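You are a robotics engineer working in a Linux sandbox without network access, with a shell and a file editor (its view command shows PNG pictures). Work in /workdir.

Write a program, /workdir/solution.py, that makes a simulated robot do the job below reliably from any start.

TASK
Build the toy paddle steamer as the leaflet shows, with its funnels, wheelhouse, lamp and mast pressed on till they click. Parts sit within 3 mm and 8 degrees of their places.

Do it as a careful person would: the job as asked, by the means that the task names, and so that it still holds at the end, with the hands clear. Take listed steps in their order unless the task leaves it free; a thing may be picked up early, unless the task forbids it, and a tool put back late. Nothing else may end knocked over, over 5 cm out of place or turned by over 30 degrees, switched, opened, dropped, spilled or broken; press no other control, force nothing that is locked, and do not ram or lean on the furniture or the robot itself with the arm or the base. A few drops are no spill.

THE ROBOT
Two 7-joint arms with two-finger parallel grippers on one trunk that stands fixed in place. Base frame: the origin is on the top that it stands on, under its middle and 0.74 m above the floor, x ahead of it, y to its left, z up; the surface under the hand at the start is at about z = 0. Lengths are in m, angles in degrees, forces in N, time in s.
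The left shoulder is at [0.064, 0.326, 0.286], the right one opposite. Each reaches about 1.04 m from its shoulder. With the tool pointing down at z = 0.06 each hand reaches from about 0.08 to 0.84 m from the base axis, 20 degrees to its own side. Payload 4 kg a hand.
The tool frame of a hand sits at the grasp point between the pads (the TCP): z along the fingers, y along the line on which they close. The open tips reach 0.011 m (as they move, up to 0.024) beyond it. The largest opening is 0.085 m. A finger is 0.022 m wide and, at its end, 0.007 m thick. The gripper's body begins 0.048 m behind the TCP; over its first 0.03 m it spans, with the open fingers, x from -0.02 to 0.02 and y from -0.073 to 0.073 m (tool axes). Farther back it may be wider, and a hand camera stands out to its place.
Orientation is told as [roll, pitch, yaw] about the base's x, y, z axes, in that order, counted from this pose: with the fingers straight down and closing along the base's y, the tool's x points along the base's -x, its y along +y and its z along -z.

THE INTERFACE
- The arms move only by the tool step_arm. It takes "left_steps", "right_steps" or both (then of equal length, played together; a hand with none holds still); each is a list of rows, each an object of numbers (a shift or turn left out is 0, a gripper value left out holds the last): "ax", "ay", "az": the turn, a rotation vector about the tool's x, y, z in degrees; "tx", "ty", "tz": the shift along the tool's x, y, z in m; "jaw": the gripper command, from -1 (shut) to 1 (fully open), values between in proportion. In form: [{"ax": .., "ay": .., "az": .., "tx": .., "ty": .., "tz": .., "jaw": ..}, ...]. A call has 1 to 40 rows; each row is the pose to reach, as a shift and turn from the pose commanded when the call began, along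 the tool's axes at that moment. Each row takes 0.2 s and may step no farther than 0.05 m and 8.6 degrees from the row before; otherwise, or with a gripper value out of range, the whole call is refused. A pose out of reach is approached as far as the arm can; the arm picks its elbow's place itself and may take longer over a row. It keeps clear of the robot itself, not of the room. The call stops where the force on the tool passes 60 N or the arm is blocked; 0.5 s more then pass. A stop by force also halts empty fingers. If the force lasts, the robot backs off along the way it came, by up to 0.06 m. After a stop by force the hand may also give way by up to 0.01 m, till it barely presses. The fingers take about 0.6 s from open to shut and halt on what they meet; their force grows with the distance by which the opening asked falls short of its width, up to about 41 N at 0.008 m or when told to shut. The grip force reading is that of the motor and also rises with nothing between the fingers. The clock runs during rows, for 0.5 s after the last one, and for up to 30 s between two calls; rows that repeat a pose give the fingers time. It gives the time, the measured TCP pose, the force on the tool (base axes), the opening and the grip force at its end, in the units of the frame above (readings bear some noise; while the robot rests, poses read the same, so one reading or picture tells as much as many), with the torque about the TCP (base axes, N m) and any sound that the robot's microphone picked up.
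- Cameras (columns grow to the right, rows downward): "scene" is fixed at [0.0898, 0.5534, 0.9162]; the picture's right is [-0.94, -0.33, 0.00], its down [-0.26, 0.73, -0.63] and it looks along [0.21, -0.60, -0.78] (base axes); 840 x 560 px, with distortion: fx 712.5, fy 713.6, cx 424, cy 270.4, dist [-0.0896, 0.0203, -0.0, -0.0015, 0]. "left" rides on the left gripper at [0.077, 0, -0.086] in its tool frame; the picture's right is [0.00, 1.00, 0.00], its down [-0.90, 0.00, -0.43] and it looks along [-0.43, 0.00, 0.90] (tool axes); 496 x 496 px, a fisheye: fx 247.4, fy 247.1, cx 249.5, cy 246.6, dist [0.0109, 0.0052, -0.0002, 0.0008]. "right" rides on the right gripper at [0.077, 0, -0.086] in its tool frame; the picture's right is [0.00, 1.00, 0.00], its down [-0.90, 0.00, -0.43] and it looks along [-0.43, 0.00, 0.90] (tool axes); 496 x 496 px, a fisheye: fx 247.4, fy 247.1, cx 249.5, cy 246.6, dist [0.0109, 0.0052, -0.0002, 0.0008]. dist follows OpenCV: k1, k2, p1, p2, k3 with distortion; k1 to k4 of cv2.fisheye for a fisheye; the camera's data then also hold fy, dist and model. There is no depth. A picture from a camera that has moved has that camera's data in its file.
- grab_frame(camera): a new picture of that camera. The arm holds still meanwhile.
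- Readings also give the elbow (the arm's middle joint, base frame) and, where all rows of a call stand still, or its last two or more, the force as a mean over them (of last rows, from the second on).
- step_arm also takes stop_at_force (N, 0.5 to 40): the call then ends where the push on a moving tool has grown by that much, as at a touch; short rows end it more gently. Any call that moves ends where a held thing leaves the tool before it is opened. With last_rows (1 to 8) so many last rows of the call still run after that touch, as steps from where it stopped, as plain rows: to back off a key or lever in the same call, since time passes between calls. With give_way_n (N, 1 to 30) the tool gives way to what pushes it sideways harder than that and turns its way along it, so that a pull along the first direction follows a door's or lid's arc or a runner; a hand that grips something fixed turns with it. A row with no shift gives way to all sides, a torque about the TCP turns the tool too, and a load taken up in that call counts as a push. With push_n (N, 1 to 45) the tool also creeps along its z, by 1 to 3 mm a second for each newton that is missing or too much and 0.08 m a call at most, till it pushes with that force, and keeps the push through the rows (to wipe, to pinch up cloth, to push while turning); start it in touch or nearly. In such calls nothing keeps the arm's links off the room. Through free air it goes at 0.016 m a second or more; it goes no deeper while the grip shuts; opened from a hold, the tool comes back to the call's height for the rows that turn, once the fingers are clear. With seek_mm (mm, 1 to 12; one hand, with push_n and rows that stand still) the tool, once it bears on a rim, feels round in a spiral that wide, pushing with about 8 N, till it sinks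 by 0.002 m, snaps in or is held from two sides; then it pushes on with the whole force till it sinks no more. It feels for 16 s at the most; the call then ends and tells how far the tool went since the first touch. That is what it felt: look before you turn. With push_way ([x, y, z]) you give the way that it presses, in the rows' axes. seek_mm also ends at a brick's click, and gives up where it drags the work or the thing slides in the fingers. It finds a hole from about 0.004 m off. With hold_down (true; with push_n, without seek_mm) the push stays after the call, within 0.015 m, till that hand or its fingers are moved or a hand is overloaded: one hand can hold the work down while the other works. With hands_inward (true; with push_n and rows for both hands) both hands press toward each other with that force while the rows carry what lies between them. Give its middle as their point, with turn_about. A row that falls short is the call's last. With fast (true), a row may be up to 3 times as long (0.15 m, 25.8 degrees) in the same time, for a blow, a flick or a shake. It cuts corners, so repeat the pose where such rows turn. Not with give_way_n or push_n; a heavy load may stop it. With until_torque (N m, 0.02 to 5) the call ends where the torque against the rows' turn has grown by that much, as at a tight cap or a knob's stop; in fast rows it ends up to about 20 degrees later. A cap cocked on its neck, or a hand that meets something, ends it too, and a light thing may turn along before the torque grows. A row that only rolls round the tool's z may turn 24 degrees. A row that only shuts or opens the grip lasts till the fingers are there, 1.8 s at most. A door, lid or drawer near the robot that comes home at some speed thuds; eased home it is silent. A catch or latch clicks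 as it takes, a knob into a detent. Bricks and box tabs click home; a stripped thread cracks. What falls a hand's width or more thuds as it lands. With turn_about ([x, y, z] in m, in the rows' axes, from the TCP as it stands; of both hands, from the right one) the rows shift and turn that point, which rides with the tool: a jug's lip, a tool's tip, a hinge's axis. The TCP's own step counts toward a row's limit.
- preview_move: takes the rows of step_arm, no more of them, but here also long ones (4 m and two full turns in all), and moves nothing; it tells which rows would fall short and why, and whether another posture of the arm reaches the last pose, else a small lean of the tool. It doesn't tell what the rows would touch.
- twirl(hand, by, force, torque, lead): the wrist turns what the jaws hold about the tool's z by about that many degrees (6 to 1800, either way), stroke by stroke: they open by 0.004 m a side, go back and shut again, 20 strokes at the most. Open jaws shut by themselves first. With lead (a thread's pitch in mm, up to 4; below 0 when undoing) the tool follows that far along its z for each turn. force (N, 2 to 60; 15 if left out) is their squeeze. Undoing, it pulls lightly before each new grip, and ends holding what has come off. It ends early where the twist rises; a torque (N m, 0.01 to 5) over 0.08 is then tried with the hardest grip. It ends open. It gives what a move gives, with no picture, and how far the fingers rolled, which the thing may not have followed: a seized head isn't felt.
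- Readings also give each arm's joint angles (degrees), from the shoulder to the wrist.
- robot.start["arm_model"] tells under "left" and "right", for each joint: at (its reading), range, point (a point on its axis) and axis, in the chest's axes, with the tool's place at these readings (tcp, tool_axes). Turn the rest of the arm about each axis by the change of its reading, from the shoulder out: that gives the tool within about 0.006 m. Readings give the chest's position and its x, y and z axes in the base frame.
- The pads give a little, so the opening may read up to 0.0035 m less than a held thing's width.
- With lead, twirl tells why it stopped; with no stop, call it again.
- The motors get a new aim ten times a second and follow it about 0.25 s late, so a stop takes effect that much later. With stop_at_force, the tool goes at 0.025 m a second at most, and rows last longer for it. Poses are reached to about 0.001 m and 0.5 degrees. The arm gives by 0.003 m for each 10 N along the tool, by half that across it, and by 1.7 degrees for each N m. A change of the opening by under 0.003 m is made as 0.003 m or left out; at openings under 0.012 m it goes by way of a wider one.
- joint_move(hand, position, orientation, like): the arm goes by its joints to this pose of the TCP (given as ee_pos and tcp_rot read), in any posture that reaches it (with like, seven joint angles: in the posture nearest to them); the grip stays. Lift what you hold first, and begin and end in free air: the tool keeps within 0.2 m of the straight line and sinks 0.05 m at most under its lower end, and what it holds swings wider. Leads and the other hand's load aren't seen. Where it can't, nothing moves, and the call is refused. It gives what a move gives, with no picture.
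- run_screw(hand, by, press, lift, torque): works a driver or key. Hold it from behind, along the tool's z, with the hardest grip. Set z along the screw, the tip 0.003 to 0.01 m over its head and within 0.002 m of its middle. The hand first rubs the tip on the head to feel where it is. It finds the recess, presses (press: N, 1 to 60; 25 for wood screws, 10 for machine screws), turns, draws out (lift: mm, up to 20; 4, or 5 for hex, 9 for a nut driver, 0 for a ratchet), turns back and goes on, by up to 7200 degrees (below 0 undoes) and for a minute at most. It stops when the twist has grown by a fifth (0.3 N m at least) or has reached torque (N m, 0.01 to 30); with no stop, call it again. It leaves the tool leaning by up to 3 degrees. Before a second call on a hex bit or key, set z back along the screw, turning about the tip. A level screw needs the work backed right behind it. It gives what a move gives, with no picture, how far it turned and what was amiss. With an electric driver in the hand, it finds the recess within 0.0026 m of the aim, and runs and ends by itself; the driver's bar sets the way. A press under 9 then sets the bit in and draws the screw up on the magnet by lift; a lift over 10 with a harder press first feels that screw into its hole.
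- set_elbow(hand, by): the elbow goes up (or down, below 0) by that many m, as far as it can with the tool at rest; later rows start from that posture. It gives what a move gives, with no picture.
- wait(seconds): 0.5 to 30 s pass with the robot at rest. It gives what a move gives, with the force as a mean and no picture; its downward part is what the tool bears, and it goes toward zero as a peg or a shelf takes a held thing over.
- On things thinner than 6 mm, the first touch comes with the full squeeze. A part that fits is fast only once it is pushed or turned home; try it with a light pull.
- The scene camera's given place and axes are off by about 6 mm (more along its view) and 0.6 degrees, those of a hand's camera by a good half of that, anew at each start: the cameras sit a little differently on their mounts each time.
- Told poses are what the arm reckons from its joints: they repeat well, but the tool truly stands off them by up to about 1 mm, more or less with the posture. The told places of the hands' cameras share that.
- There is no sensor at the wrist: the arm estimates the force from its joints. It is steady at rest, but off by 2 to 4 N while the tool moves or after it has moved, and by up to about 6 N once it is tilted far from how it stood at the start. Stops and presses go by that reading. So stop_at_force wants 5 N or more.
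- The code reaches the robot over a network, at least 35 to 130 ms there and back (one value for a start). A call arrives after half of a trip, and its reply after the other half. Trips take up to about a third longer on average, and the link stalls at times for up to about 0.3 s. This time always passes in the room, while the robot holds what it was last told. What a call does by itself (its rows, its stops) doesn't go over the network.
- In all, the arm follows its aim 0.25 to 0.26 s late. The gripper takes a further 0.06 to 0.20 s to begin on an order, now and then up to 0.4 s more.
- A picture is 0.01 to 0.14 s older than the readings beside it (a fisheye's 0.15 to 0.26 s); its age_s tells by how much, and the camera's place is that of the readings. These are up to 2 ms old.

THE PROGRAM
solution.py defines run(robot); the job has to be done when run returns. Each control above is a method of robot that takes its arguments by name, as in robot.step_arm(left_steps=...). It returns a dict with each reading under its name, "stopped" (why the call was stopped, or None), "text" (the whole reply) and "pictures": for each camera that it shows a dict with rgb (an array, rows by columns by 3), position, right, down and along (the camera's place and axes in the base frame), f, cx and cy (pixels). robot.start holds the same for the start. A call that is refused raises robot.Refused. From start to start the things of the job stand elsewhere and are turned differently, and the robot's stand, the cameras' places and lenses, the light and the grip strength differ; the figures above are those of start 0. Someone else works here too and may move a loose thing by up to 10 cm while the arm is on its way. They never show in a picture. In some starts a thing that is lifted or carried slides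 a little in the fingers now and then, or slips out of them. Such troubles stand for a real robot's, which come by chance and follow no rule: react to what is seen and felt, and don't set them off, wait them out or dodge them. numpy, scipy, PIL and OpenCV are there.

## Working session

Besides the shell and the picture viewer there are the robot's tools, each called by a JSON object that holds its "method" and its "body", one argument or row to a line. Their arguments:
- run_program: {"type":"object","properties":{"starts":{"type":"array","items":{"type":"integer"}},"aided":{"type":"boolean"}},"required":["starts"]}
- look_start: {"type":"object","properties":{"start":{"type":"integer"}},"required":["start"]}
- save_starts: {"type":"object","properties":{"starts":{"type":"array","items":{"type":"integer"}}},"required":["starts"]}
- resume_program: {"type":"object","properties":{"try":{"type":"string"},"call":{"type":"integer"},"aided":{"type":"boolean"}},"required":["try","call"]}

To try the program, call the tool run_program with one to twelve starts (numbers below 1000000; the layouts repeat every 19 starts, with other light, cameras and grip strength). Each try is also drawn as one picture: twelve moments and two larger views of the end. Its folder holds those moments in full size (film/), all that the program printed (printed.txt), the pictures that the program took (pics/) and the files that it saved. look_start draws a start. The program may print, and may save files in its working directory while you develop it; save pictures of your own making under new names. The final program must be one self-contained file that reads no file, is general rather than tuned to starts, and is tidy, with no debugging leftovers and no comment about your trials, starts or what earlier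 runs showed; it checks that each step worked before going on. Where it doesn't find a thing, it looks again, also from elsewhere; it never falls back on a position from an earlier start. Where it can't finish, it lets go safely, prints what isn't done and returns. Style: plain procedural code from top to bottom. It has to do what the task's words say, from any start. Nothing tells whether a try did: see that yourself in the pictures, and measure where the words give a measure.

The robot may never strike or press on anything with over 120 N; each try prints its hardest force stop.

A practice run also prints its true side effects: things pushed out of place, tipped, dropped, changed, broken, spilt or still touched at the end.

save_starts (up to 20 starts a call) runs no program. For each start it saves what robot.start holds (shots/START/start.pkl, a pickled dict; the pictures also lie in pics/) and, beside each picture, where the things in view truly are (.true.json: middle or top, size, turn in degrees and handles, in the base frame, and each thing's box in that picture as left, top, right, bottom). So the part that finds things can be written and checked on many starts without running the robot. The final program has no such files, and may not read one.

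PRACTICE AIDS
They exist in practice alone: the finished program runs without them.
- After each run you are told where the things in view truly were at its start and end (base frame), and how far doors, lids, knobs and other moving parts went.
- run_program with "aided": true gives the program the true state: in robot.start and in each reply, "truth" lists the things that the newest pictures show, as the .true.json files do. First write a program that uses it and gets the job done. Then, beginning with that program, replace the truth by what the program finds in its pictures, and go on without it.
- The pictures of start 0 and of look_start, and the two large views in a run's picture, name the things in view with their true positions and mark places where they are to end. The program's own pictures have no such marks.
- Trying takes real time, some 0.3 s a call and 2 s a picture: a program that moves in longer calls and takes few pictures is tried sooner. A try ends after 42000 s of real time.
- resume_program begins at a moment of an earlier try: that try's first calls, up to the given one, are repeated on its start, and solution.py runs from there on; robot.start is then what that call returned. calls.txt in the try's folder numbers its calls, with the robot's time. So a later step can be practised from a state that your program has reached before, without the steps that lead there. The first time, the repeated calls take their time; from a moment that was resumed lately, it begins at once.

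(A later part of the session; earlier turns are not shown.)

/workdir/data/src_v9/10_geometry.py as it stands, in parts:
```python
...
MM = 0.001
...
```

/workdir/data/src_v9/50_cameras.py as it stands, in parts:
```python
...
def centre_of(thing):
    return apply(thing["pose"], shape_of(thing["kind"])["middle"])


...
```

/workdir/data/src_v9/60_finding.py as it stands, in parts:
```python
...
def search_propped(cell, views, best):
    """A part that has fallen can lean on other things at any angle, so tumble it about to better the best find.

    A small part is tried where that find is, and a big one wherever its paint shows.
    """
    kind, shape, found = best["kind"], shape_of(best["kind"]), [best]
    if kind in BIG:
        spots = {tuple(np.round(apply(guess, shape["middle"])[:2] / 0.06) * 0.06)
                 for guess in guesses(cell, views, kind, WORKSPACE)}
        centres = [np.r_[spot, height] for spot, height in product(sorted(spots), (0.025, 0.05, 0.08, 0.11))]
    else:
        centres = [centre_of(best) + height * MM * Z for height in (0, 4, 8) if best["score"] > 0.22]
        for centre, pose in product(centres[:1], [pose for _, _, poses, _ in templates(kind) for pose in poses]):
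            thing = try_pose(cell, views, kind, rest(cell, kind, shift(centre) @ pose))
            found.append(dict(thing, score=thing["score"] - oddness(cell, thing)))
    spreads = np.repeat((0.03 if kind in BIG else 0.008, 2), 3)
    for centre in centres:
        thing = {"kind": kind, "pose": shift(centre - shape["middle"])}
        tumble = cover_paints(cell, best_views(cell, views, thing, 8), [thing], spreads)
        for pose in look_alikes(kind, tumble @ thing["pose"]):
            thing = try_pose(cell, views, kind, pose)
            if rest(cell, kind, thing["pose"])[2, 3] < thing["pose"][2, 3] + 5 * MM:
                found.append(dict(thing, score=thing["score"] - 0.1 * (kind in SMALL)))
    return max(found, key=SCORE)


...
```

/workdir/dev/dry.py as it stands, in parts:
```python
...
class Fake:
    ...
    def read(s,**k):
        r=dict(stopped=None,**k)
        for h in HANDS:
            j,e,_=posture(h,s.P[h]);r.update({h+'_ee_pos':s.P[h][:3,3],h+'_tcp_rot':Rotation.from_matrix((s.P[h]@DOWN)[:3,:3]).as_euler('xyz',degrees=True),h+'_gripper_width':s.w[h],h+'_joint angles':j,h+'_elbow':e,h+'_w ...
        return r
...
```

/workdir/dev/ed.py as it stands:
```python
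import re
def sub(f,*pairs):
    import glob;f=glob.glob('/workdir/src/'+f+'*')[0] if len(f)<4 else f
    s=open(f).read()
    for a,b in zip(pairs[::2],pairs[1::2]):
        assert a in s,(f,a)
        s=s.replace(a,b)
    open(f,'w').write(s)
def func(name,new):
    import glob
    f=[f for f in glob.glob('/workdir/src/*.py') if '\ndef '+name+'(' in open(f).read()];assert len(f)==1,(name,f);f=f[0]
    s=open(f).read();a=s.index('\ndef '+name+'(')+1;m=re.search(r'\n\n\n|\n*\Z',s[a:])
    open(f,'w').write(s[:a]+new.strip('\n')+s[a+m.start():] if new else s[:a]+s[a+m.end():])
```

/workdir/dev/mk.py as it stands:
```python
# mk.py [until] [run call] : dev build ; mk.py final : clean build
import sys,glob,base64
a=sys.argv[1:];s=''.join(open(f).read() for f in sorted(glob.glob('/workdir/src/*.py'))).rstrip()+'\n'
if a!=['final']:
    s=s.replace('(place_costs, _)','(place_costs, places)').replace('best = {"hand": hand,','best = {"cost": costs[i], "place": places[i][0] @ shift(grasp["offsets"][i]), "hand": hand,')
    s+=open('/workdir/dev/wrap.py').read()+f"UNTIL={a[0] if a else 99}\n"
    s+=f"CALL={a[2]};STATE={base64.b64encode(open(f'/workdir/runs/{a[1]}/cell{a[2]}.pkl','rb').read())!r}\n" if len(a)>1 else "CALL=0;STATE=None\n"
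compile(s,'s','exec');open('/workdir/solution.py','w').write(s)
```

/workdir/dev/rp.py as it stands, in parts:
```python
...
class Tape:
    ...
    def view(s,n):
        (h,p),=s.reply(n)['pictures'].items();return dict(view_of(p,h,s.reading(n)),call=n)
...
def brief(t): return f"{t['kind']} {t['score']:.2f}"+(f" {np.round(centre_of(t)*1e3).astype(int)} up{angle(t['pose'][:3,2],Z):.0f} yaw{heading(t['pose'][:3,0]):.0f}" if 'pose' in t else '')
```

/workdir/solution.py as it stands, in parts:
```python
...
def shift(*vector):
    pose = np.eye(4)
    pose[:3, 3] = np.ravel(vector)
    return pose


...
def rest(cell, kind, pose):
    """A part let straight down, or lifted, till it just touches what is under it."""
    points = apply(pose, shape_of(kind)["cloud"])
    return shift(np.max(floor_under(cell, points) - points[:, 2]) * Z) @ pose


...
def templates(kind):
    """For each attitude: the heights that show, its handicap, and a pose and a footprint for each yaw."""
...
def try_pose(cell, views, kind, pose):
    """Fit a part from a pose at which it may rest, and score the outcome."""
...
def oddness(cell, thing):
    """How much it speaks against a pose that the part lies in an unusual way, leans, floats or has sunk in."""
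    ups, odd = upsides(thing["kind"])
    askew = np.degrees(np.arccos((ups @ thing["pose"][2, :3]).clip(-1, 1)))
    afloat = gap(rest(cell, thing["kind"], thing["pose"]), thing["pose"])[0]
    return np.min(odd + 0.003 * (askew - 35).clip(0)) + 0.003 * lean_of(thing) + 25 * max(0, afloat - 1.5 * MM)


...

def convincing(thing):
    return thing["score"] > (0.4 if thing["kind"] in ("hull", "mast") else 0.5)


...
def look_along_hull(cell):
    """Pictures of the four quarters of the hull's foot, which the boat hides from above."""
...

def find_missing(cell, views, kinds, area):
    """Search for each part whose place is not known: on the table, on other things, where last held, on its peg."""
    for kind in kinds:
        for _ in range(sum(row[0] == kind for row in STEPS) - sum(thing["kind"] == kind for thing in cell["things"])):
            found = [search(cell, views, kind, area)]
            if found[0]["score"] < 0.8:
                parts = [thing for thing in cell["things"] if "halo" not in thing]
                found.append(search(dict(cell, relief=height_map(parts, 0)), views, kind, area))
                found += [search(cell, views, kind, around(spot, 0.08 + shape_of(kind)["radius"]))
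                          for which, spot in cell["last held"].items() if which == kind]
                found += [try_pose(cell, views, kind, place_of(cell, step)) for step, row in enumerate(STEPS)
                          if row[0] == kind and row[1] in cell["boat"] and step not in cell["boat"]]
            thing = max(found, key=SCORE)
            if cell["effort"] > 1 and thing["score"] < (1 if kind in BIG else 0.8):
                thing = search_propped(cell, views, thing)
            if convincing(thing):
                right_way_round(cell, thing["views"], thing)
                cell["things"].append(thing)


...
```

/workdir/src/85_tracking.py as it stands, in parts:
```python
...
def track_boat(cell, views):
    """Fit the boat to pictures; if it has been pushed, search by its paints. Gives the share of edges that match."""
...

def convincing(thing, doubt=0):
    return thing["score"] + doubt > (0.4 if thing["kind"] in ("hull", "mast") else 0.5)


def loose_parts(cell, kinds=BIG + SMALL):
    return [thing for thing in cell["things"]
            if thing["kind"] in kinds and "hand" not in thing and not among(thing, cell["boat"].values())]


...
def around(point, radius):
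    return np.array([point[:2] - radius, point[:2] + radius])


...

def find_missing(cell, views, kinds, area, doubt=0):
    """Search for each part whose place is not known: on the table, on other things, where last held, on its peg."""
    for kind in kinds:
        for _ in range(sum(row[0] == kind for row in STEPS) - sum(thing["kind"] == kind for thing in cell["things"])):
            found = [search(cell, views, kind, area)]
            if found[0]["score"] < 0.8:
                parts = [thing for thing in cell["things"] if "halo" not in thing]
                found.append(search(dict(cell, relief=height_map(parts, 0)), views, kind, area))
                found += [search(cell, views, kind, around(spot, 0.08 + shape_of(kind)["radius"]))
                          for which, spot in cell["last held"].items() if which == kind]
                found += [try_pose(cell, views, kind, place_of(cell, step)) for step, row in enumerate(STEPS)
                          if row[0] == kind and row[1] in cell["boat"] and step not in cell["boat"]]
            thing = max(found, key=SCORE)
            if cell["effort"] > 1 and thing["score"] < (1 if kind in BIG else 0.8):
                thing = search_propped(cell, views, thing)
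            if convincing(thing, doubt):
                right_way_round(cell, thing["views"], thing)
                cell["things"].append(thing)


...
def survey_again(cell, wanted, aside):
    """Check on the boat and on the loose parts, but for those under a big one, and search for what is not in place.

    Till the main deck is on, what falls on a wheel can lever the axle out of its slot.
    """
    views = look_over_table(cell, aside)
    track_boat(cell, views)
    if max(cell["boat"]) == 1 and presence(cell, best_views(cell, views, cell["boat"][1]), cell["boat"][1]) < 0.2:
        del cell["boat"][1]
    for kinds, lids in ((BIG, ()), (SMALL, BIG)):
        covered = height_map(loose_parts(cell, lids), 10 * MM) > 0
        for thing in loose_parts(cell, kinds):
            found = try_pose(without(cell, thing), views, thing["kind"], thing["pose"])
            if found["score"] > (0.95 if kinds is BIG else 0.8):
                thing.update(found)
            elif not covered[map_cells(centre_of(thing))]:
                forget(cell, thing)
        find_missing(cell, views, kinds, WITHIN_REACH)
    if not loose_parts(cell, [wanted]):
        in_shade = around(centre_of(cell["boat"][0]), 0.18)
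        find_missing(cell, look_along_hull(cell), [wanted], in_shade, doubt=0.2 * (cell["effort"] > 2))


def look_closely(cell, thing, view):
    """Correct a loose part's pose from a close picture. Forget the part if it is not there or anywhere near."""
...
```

```bash
cd /workdir; cat > /tmp/t8.py <<'E'
exec(open('/workdir/dev/rp.py').read())
run='044_start157';T=Tape(run,353)
log=open(f'/workdir/runs/{run}/log.txt').read()
for i in map(int,sys.argv[1:]):
    cell=T.cell(353)
    m=int(re.findall(r'\n +(\d+) ',log.split('!survey_again')[i])[0]);ks=[q for q in sorted(T.pics) if q>m][:16];views=[T.view(k) for k in ks]
    cell['effort']=3;track_boat(cell,views[:12])
    ghost=dict(cell['boat'][1],halo=10*MM);cell['things'].append(ghost)
    find_missing(cell,views[12:],['funnel top'],around(centre_of(cell['boat'][0]),.18),.2)
    cell['things']=[t for t in cell['things'] if t is not ghost]
    for t in loose_parts(cell,['funnel top']):
        print(brief(t))
        for v in views[12:]:
            c=dict(cell,things=list(cell['things']));u=dict(t);c['things']=[u if q is t else q for q in c['things']]
            print(look_closely(c,u,v),brief(u))
E
(OMP_NUM_THREADS=1 timeout 500 python /tmp/t8.py 3 4 > /tmp/o1.txt 2>&1 &  OMP_NUM_THREADS=1 timeout 500 python /tmp/t8.py 5 6 > /tmp/o2.txt 2>&1; wait); grep -v "^  " /tmp/o1.txt /tmp/o2.txt -h; grep found /tmp/o?.txt
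```

```text
funnel top 0.48 [257 -38  18] up26 yaw-51
False funnel top 0.48 [257 -38  18] up26 yaw-51
True funnel top 0.75 [262 -38  18] up27 yaw-50
False funnel top 0.48 [257 -38  18] up26 yaw-51
False funnel top 0.48 [257 -38  18] up26 yaw-51
funnel top 0.34 [348 -64  22] up90 yaw-16
True funnel top 0.42 [348 -64  22] up90 yaw-15
True funnel top 0.59 [259 -20  15] up0 yaw43
True funnel top 0.43 [348 -64  22] up90 yaw-19
False funnel top 0.34 [348 -64  22] up90 yaw-16
/tmp/o1.txt:  found 19s 
/tmp/o1.txt:  found 18s 
/tmp/o2.txt:  found 14s funnel top 0.48 [257 -38  18] 26
/tmp/o2.txt:  found 16s funnel top 0.34 [348 -64  22] 90
```

```bash
cd /workdir; python - <<'E'
exec(open('dev/ed.py').read())
sub('85','''def convincing(thing, doubt=0):
    return thing["score"] + doubt >''','''def convincing(thing):
    return thing["score"] >''')
sub('85','kinds, area, doubt=0):','kinds, area):')
sub('85','if convincing(thing, doubt):','if convincing(thing):')
sub('85','''        in_shade = around(centre_of(cell["boat"][0]), 0.18)
        find_missing(cell, look_along_hull(cell), [wanted], in_shade, doubt=0.2 * (cell["effort"] > 2))
''','''        find_missing(cell, views + look_along_hull(cell), [wanted], around(centre_of(cell["boat"][0]), 0.18))
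''')
sub('60','''        for centre, pose in product(centres[:1], [pose for _, _, poses, _ in templates(kind) for pose in poses]):
            thing = try_pose(cell, views, kind, rest(cell, kind, shift(centre) @ pose))
            found.append(dict(thing, score=thing["score"] - oddness(cell, thing)))
''','')
E
grep -n doubt src/*; cp -r src data/src_v10; python dev/mk.py final; wc solution.py; awk 'length>120' solution.py; python -m pyflakes solution.py 2>&1 | head; cat src/70*
```

```text
src/55_fitting.py:70:            doubt = inverse(slopes.T * robust @ slopes + np.eye(state.size))
src/55_fitting.py:71:            state = (doubt @ (slopes.T @ (robust * misses))).reshape(state.shape)
  2241  14512 112883 solution.py
python3.13: No module named pyflakes
# ---------------------------------------------------------------- room to move

NO_OFFSET = np.zeros((1, 3))
EASY, AWKWARD = 7.5, 18


def clearance(pose, opening, offsets, cloud, enough=12 * MM):
    """The gap between a hand and a cloud of points, for each offset of the hand along its own axes."""
    points, gaps = apply(inverse(pose), cloud), np.full(len(offsets), enough)
    lows, highs = hand_boxes(opening)
    below, above = offsets.min(0) - enough, offsets.max(0) + enough
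    points = points[((points > lows.min(0) + below) & (points < highs.max(0) + above)).all(1)]
    for low, high in zip(lows, highs):
        near = points[((points > low + below) & (points < high + above)).all(1)]
        if len(near):
            near = near[::1 + len(near) // 600] - offsets[:, None]
            gaps = np.minimum(gaps, length(np.maximum(low - near, near - high).clip(0)).min(1))
    return gaps


def arm_balls(hand, pose, opening=OPEN, elbow=None):
    """Balls (middle and radius) that fill an arm from its finger tips to its shoulder."""
    _, usual_elbow, wrist = posture(hand, pose)
    pad = opening / 2 / MM
    half = [(0, pad + 5, 0, 25), (0, pad + 10, -40, 30), (0, 35, -75, 44), (0, 0, -120, 52), (-44, 0, -105, 30),
            (80, 0, -98, 31), (53, 25, -158, 38)]
    balls = np.array([(x, side * y, z, radius) for x, y, z, radius in half for side in (1, -1)]) * MM
    joints = [apply(pose, -0.16 * Z), wrist, usual_elbow if elbow is None else elbow, shoulder_of(hand)]
    links = np.vstack([np.linspace(a, b, 10) for a, b in zip(joints, joints[1:])])
    return np.c_[np.vstack([apply(pose, balls[:, :3]), links]), np.r_[balls[:, 3], np.full(len(links), 0.05)]]


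def apart(balls, others):
    return (length(balls[:, None, :3] - others[:, :3]) - balls[:, 3:] - others[:, 3]).min()


def parking(hand, last_joint, bearing):
    return from_polar(hand, (bearing * SIDE[hand], 0.35, 0.24, 0, 0, np.clip(-SIDE[hand] * last_joint, -120, 120)))


@lru_cache(maxsize=None)
def parked_arm(hand):
    return arm_balls(hand, parking(hand, 0, FAR_OUT))


def strain(hand, pose, room=12 * MM, leniency=0):
    """How awkward a tool pose is for an arm: infinitely, if it cannot take it and leave the other arm some room."""
    tilt = angle(pose[:3, 2], -Z)
    if tilt > 84 + 2 * leniency:
        return np.inf
    joints, _, wrist = posture(hand, pose)
    off_pole = length(np.linspace(shoulder_of(hand), wrist, 20)[:, :2]).min()
    off_shoulder = length(np.maximum(wrist - shoulder_of(hand), [-1, -1, 0]))
    spare = leniency + np.array([150 - abs(joints[0]), min(143 - joints[3], 180 * (off_shoulder - 0.243)),
                                 joints[3] - 22, 115 - abs(joints[4]), joints[5] - 14, 114 - joints[5],
                                 160 - abs(joints[6]), 150 * (off_pole - 0.055)])
    if spare.min() > 0 and min(SIDE[hand] * wrist[1], SIDE[hand] * pose[1, 3]) < -0.12:
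        spare = np.r_[spare, leniency + 300 * (apart(arm_balls(hand, pose), parked_arm(OTHER[hand])) - room)]
    if spare.min() < 0:
        return np.inf
    return (np.sum((1 - spare / 15).clip(0) ** 2) + 0.5 * (tilt / 45) ** 2 + 0.2 * (joints[6] / 160) ** 2
            + 4 * length(pose[:2, 3] - shoulder_of(hand)[:2]) ** 3 + 25 * min(0, SIDE[hand] * wrist[1]) ** 2)


# ---------------------------------------------------------------- choosing grasps

def holds(kind):
    """Where two pads can hold a part: middle, turn from closing along y, width, half length and half height."""
    plain, across, faces = np.eye(4), turn(Z, 90), turn(X, 90)
    buoy = [((0, 0, 4.5), plain, 27.4, 0, 1.5)]
    table = {
        "axle": [((0, 51, 13), plain, 18, 11, 11)],
        "main deck": [((x, 0, DECK / 2), plain, 58, 11, DECK / 2) for x in (-85, -55, 10, 46, 56)]
        + [((x, 0, DECK / 2), faces, DECK, 11, 29) for x in (-55, 0, 56)],
        "saloon": [((x, 0, SALOON / 2), plain, 46, 11, SALOON / 2) for x in (0, 20, 40)]
        + [((0, 0, SALOON / 2), faces, SALOON, 11, 23)],
        "upper deck": [((x, 0, UPPER / 2), plain, 54, 11, UPPER / 2) for x in (-50, -25, 0, 25, 50)]
        + [((0, 0, UPPER / 2), faces, UPPER, 11, 27)],
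        "funnel": [((0, 0, 18), plain, 23.6, 0, 18), ((0, 0, 22.3), faces, 44.7, 6, 6)],
        "funnel top": [((0, 0, 6), plain, 25.4, 0, 6), ((0, 0, 6), faces, 12, 11, 11)],
        "wheelhouse": [((0, 0, 13), plain, 34, 11, 13), ((0, 0, 13), across, 30, 13, 13)],
        "roof": [((0, 0, 4.5), plain, 39.4, 0, 4.5)],
        "lifeboat": [((0, 0, 6.5), plain, 49.6, 1.3, 6.5), ((0, 0, 6.5), across, 22, 11, 6.5),
                     ((0, 0, 6.5), faces, 13, 10, 10)],
        "lamp": [((0, 0, 6.8), plain, 15.8, 0, 6.8), ((0, 0, 9.8), faces, 19.6, 4, 4)],
        "orange ring": buoy,
        "white ring": buoy,
        "barrel": [((0, 0, 10), plain, 20.4, 0, 2.5), ((0, 0, 10), faces, 20, 7, 7)],
        "mast": [((0, 0, 41), plain, 10, 0, 17)],
        "flag": [((0, 0, 10), turn(Z, yaw), 13.6, 0, 10) for yaw in (0, 18, -18)]
        + [((0, 0, 10), turn(Z, yaw), 13.6, 6, 10) for yaw in (64, -64)] + [((0, 0, 10), faces, 20, 5, 5)]}
    return [(shift(np.multiply(middle, MM)) @ way @ turn(Z, about), *sizes) for middle, way, *sizes in table[kind]
            for about in ((0,) if kind in ROUND and way is plain else (0, 180))]


@lru_cache(maxsize=None)
def grasps(kind):
    """Tool poses in a part's frame. Each has offsets across its pads, and what a poor hold costs at each."""
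    found = []
    for hold, width, half_length, half_height in holds(kind):
        by_faces = abs(hold[2, 1]) > 0.5
        patch = np.array([(x * half_length, 0, z * half_height)
                          for x in np.linspace(-0.8, 0.8, 5) for z in np.linspace(-0.95, 0.95, 20)])
        depths = np.arange(2 - half_height / 2, half_height + 5, max(0.5, half_height / 9))
        offsets = np.array([(x, 0, depth) for x in np.arange(-15, 15.1, 1.5) for depth in depths])
        for tilt in np.arange(0, 1 if kind == "axle" or (by_faces and kind in ROUND) else 360, 7.5):
            x, _, z = (apply(inverse(turn(Y, tilt) @ DOWN), patch) - offsets[:, None]).transpose(2, 0, 1)
            touch = (-z / 3).clip(0, 1) * ((11 - abs(x)) / 2).clip(0, 1) * (z > -24)
            held = 2 * half_height * touch.mean(1) + 1e-9
            costs = (6 / held + 0.03 * abs(np.sum(touch * x, 1)) / (touch.sum(1) + 1e-9)
                     + 0.05 * (-z.min(1) - 16).clip(0) + 15 * abs(hold[0, 3]) + by_faces)
            pose = hold @ turn(Y, tilt) @ DOWN @ shift(0, 0, -tip_reach(width * MM))
            sound = costs < costs.min() + 2
            toward_palm = np.max((hold[:2, 3] - shape_of(kind)["corners"][:, :2]) @ unit(pose[:2, 2]))
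            if toward_palm < 50 * MM or not 0.1 < pose[2, 2] < 0.94:
                found.append({"pose": pose, "width": width * MM, "offsets": offsets[sound] * MM, "costs": costs[sound]})
    least = min(grasp["costs"].min() for grasp in found)
    return [dict(grasp, costs=grasp["costs"] - least) for grasp in found]


def site_of(cell, thing, poses):
    """What surrounds a part at these poses: its level, and all else as a cloud of points, overhangs walled in."""
    shape, others = shape_of(thing["kind"]), [other for other in cell["things"] if other is not thing]
    centre, level = apply(poses[0], shape["middle"]), apply(poses[0], shape["corners"])[:, 2].min()
    if lean_of(dict(thing, pose=poses[0])) > 12:
        level = max(level - 30 * MM, floor_under(cell, centre))
    walls = [apply(shift(-drop * MM * Z) @ other["pose"], shape_of("upper deck")["points"])
             for other in others if other["kind"] == "upper deck" for drop in (12, 24)]
    cloud = np.vstack([cloud_of(others + [cell["board"]])] + walls)
    aside, radius = length((cloud - centre)[:, :2]), shape["radius"] + 30 * MM
    return {"poses": poses, "centre": centre, "level": level, "radius": radius,
            "cloud": cloud[(aside < 0.45) & ((aside > radius) | (cloud[:, 2] > level + MM))]}


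def screened(site, pose):
    """Whether something would stand between the hand's camera and the part, with both a little above the site."""
    eye, line = apply(pose, LENS) + 12 * MM * Z, site["centre"] - apply(pose, LENS)
    points = site["cloud"][site["cloud"][:, 2] > site["centre"][2] + 12 * MM] - eye
    along = (points @ line / (line @ line)).clip(0, 1)
    return (length(points - along[:, None] * line) < 5 * MM).any()


def crowding(cell, site, pose, width, offsets, play):
    """What it costs to have the fingers here, opened by some play on each side, for each offset of the hand."""
    corners = apply(pose, hand_points(width, 1.0)[None] + offsets[:, None])
    near = length((corners - site["centre"])[..., :2]) < site["radius"]
    under = (corners[..., 2] - np.maximum(floor_under(cell, corners, 2 * MM), site["level"] * near)).min(1) / MM
    costs, free = np.full(len(offsets), np.inf), under > 0.7
    if free.any():
        around = clearance(pose, width + 2 * play, offsets[free], site["cloud"]) / MM
        costs[free] = np.where(around > 0.5, 0.6 / under[free] ** 2 + 2 / (around + 1e-9) - 1 / 6, np.inf)
        costs += 1.5 * screened(site, pose)
    return costs


def best_ends(cell, site, grasp, ranked, plays, budget):
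    """For each offset of a grasp, the cheapest of the ranked tool poses at a site: its cost, pose and play."""
    costs, choices = np.full(len(grasp["offsets"]), np.inf), {}
    for awkward, pose in ranked:
        if awkward > budget:
            break
        for play in plays:
            here = (awkward + crowding(cell, site, pose, grasp["width"], grasp["offsets"], play)
                    + 100 * (plays[0] - play))
            choices.update({i: (pose, play) for i in np.flatnonzero(here < costs)})
            costs = np.minimum(costs, here)
    return costs, choices


def on_end(kind, pose):
    return kind in DECKS and abs(pose[2, 0]) > 0.7


def tools_for(kind, goals, grip):
    """The tool poses that set a part at goals. A deck set on end has to swivel, so the pads can't be on its faces."""
    return [goal @ grip for goal in goals if abs(grip[2, 1]) < 0.5 or not on_end(kind, goal)]


def plan_move(cell, thing, start, goals, budget):
    """The best way to take a part from a pose and set it at one of the goal poses, or None."""
    kind = thing["kind"]
    sites = site_of(cell, thing, [start @ same for same in symmetries(kind)]), site_of(cell, thing, goals)
    options, best = [], None

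    def rated(hand, poses, room):
        return [(strain(hand, pose, room) + 2 * failed_at(cell, hand, pose), pose) for pose in poses]

    for hand, grasp in product(HANDS, grasps(kind)):
        picks = [(cost + reluctance(cell, hand, pose), pose)
                 for cost, pose in rated(hand, sites[0]["poses"] @ grasp["pose"], 12 * MM) if cost < budget]
        if picks:
            places = rated(hand, tools_for(kind, goals, grasp["pose"]), 55 * MM)
            ends = [sorted(ranked, key=itemgetter(0)) for ranked in (picks, places)]
            options.append((grasp["costs"].min() + ends[0][0][0] + ends[1][0][0], hand, grasp, ends))
    for least, hand, grasp, ends in sorted(options, key=itemgetter(0)):
        if least > budget:
            break
        (pick_costs, picks), (place_costs, _) = (
            best_ends(cell, site, grasp, ranked, plays, ranked[0][0] + budget - least)
            for site, ranked, plays in zip(sites, ends, ((6 * MM, RELEASE), (RELEASE,))))
        costs = grasp["costs"] + pick_costs + place_costs
        own_gaps = clearance(grasp["pose"], grasp["width"] + 4 * MM, grasp["offsets"], shape_of(kind)["cloud"], MM)
        costs[own_gaps < MM] = np.inf
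        i = costs.argmin()
        if costs[i] < budget:
            budget, (pick, play) = 0.85 * costs[i] - 0.05, picks[i]
            best = {"hand": hand, "width": grasp["width"], "opening": grasp["width"] + 2 * play,
                    "pick": pick @ shift(grasp["offsets"][i])}
    return best


def failed_at(cell, hand, pose):
    """About how often a hand has failed at a pose like this one."""
    failures = [gap(pose, failed) for which, failed in cell["failures"] if which == hand]
    return sum(max(0, 1 - degrees / 50) for metres, degrees in failures if metres < 0.04)


def reluctance(cell, hand, pose):
    """Rather stay with the way that a hand is already poised than change it, the more so after each change."""
    distance, turned = gap(pose_of(cell, hand), pose)
    return (0.5 + cell.get("changes", 0)) * (1 if distance > 0.14 else min(turned / 30, 1))


def free_spots(cell, thing, obstacles, attitudes_there):
    """Up to three places on the board with room round them for a hand and for a part in one of these attitudes."""
    grid = np.array(list(product(range(-BOARD[0], BOARD[0], 10), range(-BOARD[1], BOARD[1], 10), [BOARD[2]]))) * MM
    spots, cloud = apply(cell["board"]["pose"], grid), shape_of(thing["kind"])["cloud"]
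    gaps, rooms, found = gap_map(obstacles, 0), 0, []
    for attitude in attitudes_there:
        points = spots[:, None] + apply(attitude, cloud[::1 + len(cloud) // 600])
        to_edge = np.multiply(BOARD[:2], MM) - abs(apply(inverse(cell["board"]["pose"]), points)[..., :2])
        rooms = np.maximum(rooms, np.minimum(gaps[map_cells(points)], to_edge.min(2)).min(1))
    merit = rooms.clip(None, 70 * MM) - 0.05 * length(spots - centre_of(thing)) - 0.2 * abs(spots[:, 0] - 0.36)
    for i in np.argsort(-merit):
        if rooms[i] > 8 * MM and all(length(spots[i] - other) > 0.14 for other in found):
            found.append(spots[i])
    return found[:3]


def lies_at(cell, thing, spot, yaws, heights):
    """Groups of poses at a spot, by how near they bring a part to being fitted.

    It is upright; or lies with its top to the far arm; or stands on an edge, ready to be laid over; or is overturned,
    but so that it can be stood on an edge.
    """
    kind, shape = thing["kind"], shape_of(thing["kind"])
    others = [attitude for attitude, _, _ in attitudes(kind)[1:]]
    bearing = heading(shoulder_of("right" if spot[1] > 0 else "left") - spot)

    def with_room(turns):
        poses = [rest(cell, kind, shift(spot) @ attitude @ shift(-shape["middle"])) for attitude in turns]
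        return [pose @ same for pose in poses if not heights[map_cells(apply(pose, shape["cloud"]))].any()
                for same in symmetries(kind)]

    upright = with_room(yaws)
    lying = with_room(turn(Z, bearing + aside - heading(attitude[:3, 2])) @ attitude for attitude in others
                      if abs(attitude[2, 2]) < 0.5 and kind != "saloon" for aside in (-15, 0, 15))
    tips = [nudge(np.r_[0 * Z, np.radians(size) * np.cross(Z, way)], way * np.max(shape["corners"] @ way))
            for way, size in [(Y, 45), (-Y, 45)] + list(product((X, -X), (55, 70))) * (kind in DECKS)]
    on_edge = [pose @ tip for pose in upright for tip in tips if kind in FLAT]
    overturned = with_room(yaw @ attitude for attitude in others if attitude[2, 2] < -0.5 for yaw in yaws)
    return (upright, lying, on_edge,
            [pose for pose in overturned if not on_edge or plan_move(cell, thing, pose, on_edge, EASY)])


def handy_lies(cell, thing):
    """The groups of poses at all free spots, the handiest first, but for those in which the part has lain already."""
    kind, lain = thing["kind"], thing.get("lain", []) + [thing["pose"]]
    obstacles = without(cell, thing)["things"] + [{"kind": "axle", "pose": place_of(cell, 1)}]
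    yaws, heights = [turn(Z, yaw) for yaw in range(0, attitudes(kind)[0][1], 30)], height_map(obstacles, 6 * MM)
    spots = free_spots(cell, thing, obstacles, [yaw @ shift(-shape_of(kind)["middle"]) for yaw in yaws])
    return [group for groups in zip(*(lies_at(cell, thing, spot, yaws, heights) for spot in spots)) for group in groups
            if group and not any(np.all(np.less(gap(*pair), (0.05, 20))) for pair in product(group, lain))]


def best_release(cell, thing, goals):
    """The tool pose that sets a held part at one of the goal poses most easily, and its cost."""
    hand, site = thing["hand"], site_of(cell, thing, goals)
    poses = tools_for(thing["kind"], goals, inverse(thing["pose"]) @ pose_of(cell, hand))
    costs = [strain(hand, pose, 50 * MM, 3) + 6 * failed_at(cell, hand, pose)
             + min(crowding(cell, site, pose, thing["width"], NO_OFFSET, RELEASE)[0],
                   15 + crowding(cell, site, shift(3 * MM * Z) @ pose, thing["width"], NO_OFFSET, 0)[0])
             for pose in poses]
    return poses[np.argmin(costs)], min(costs)
```

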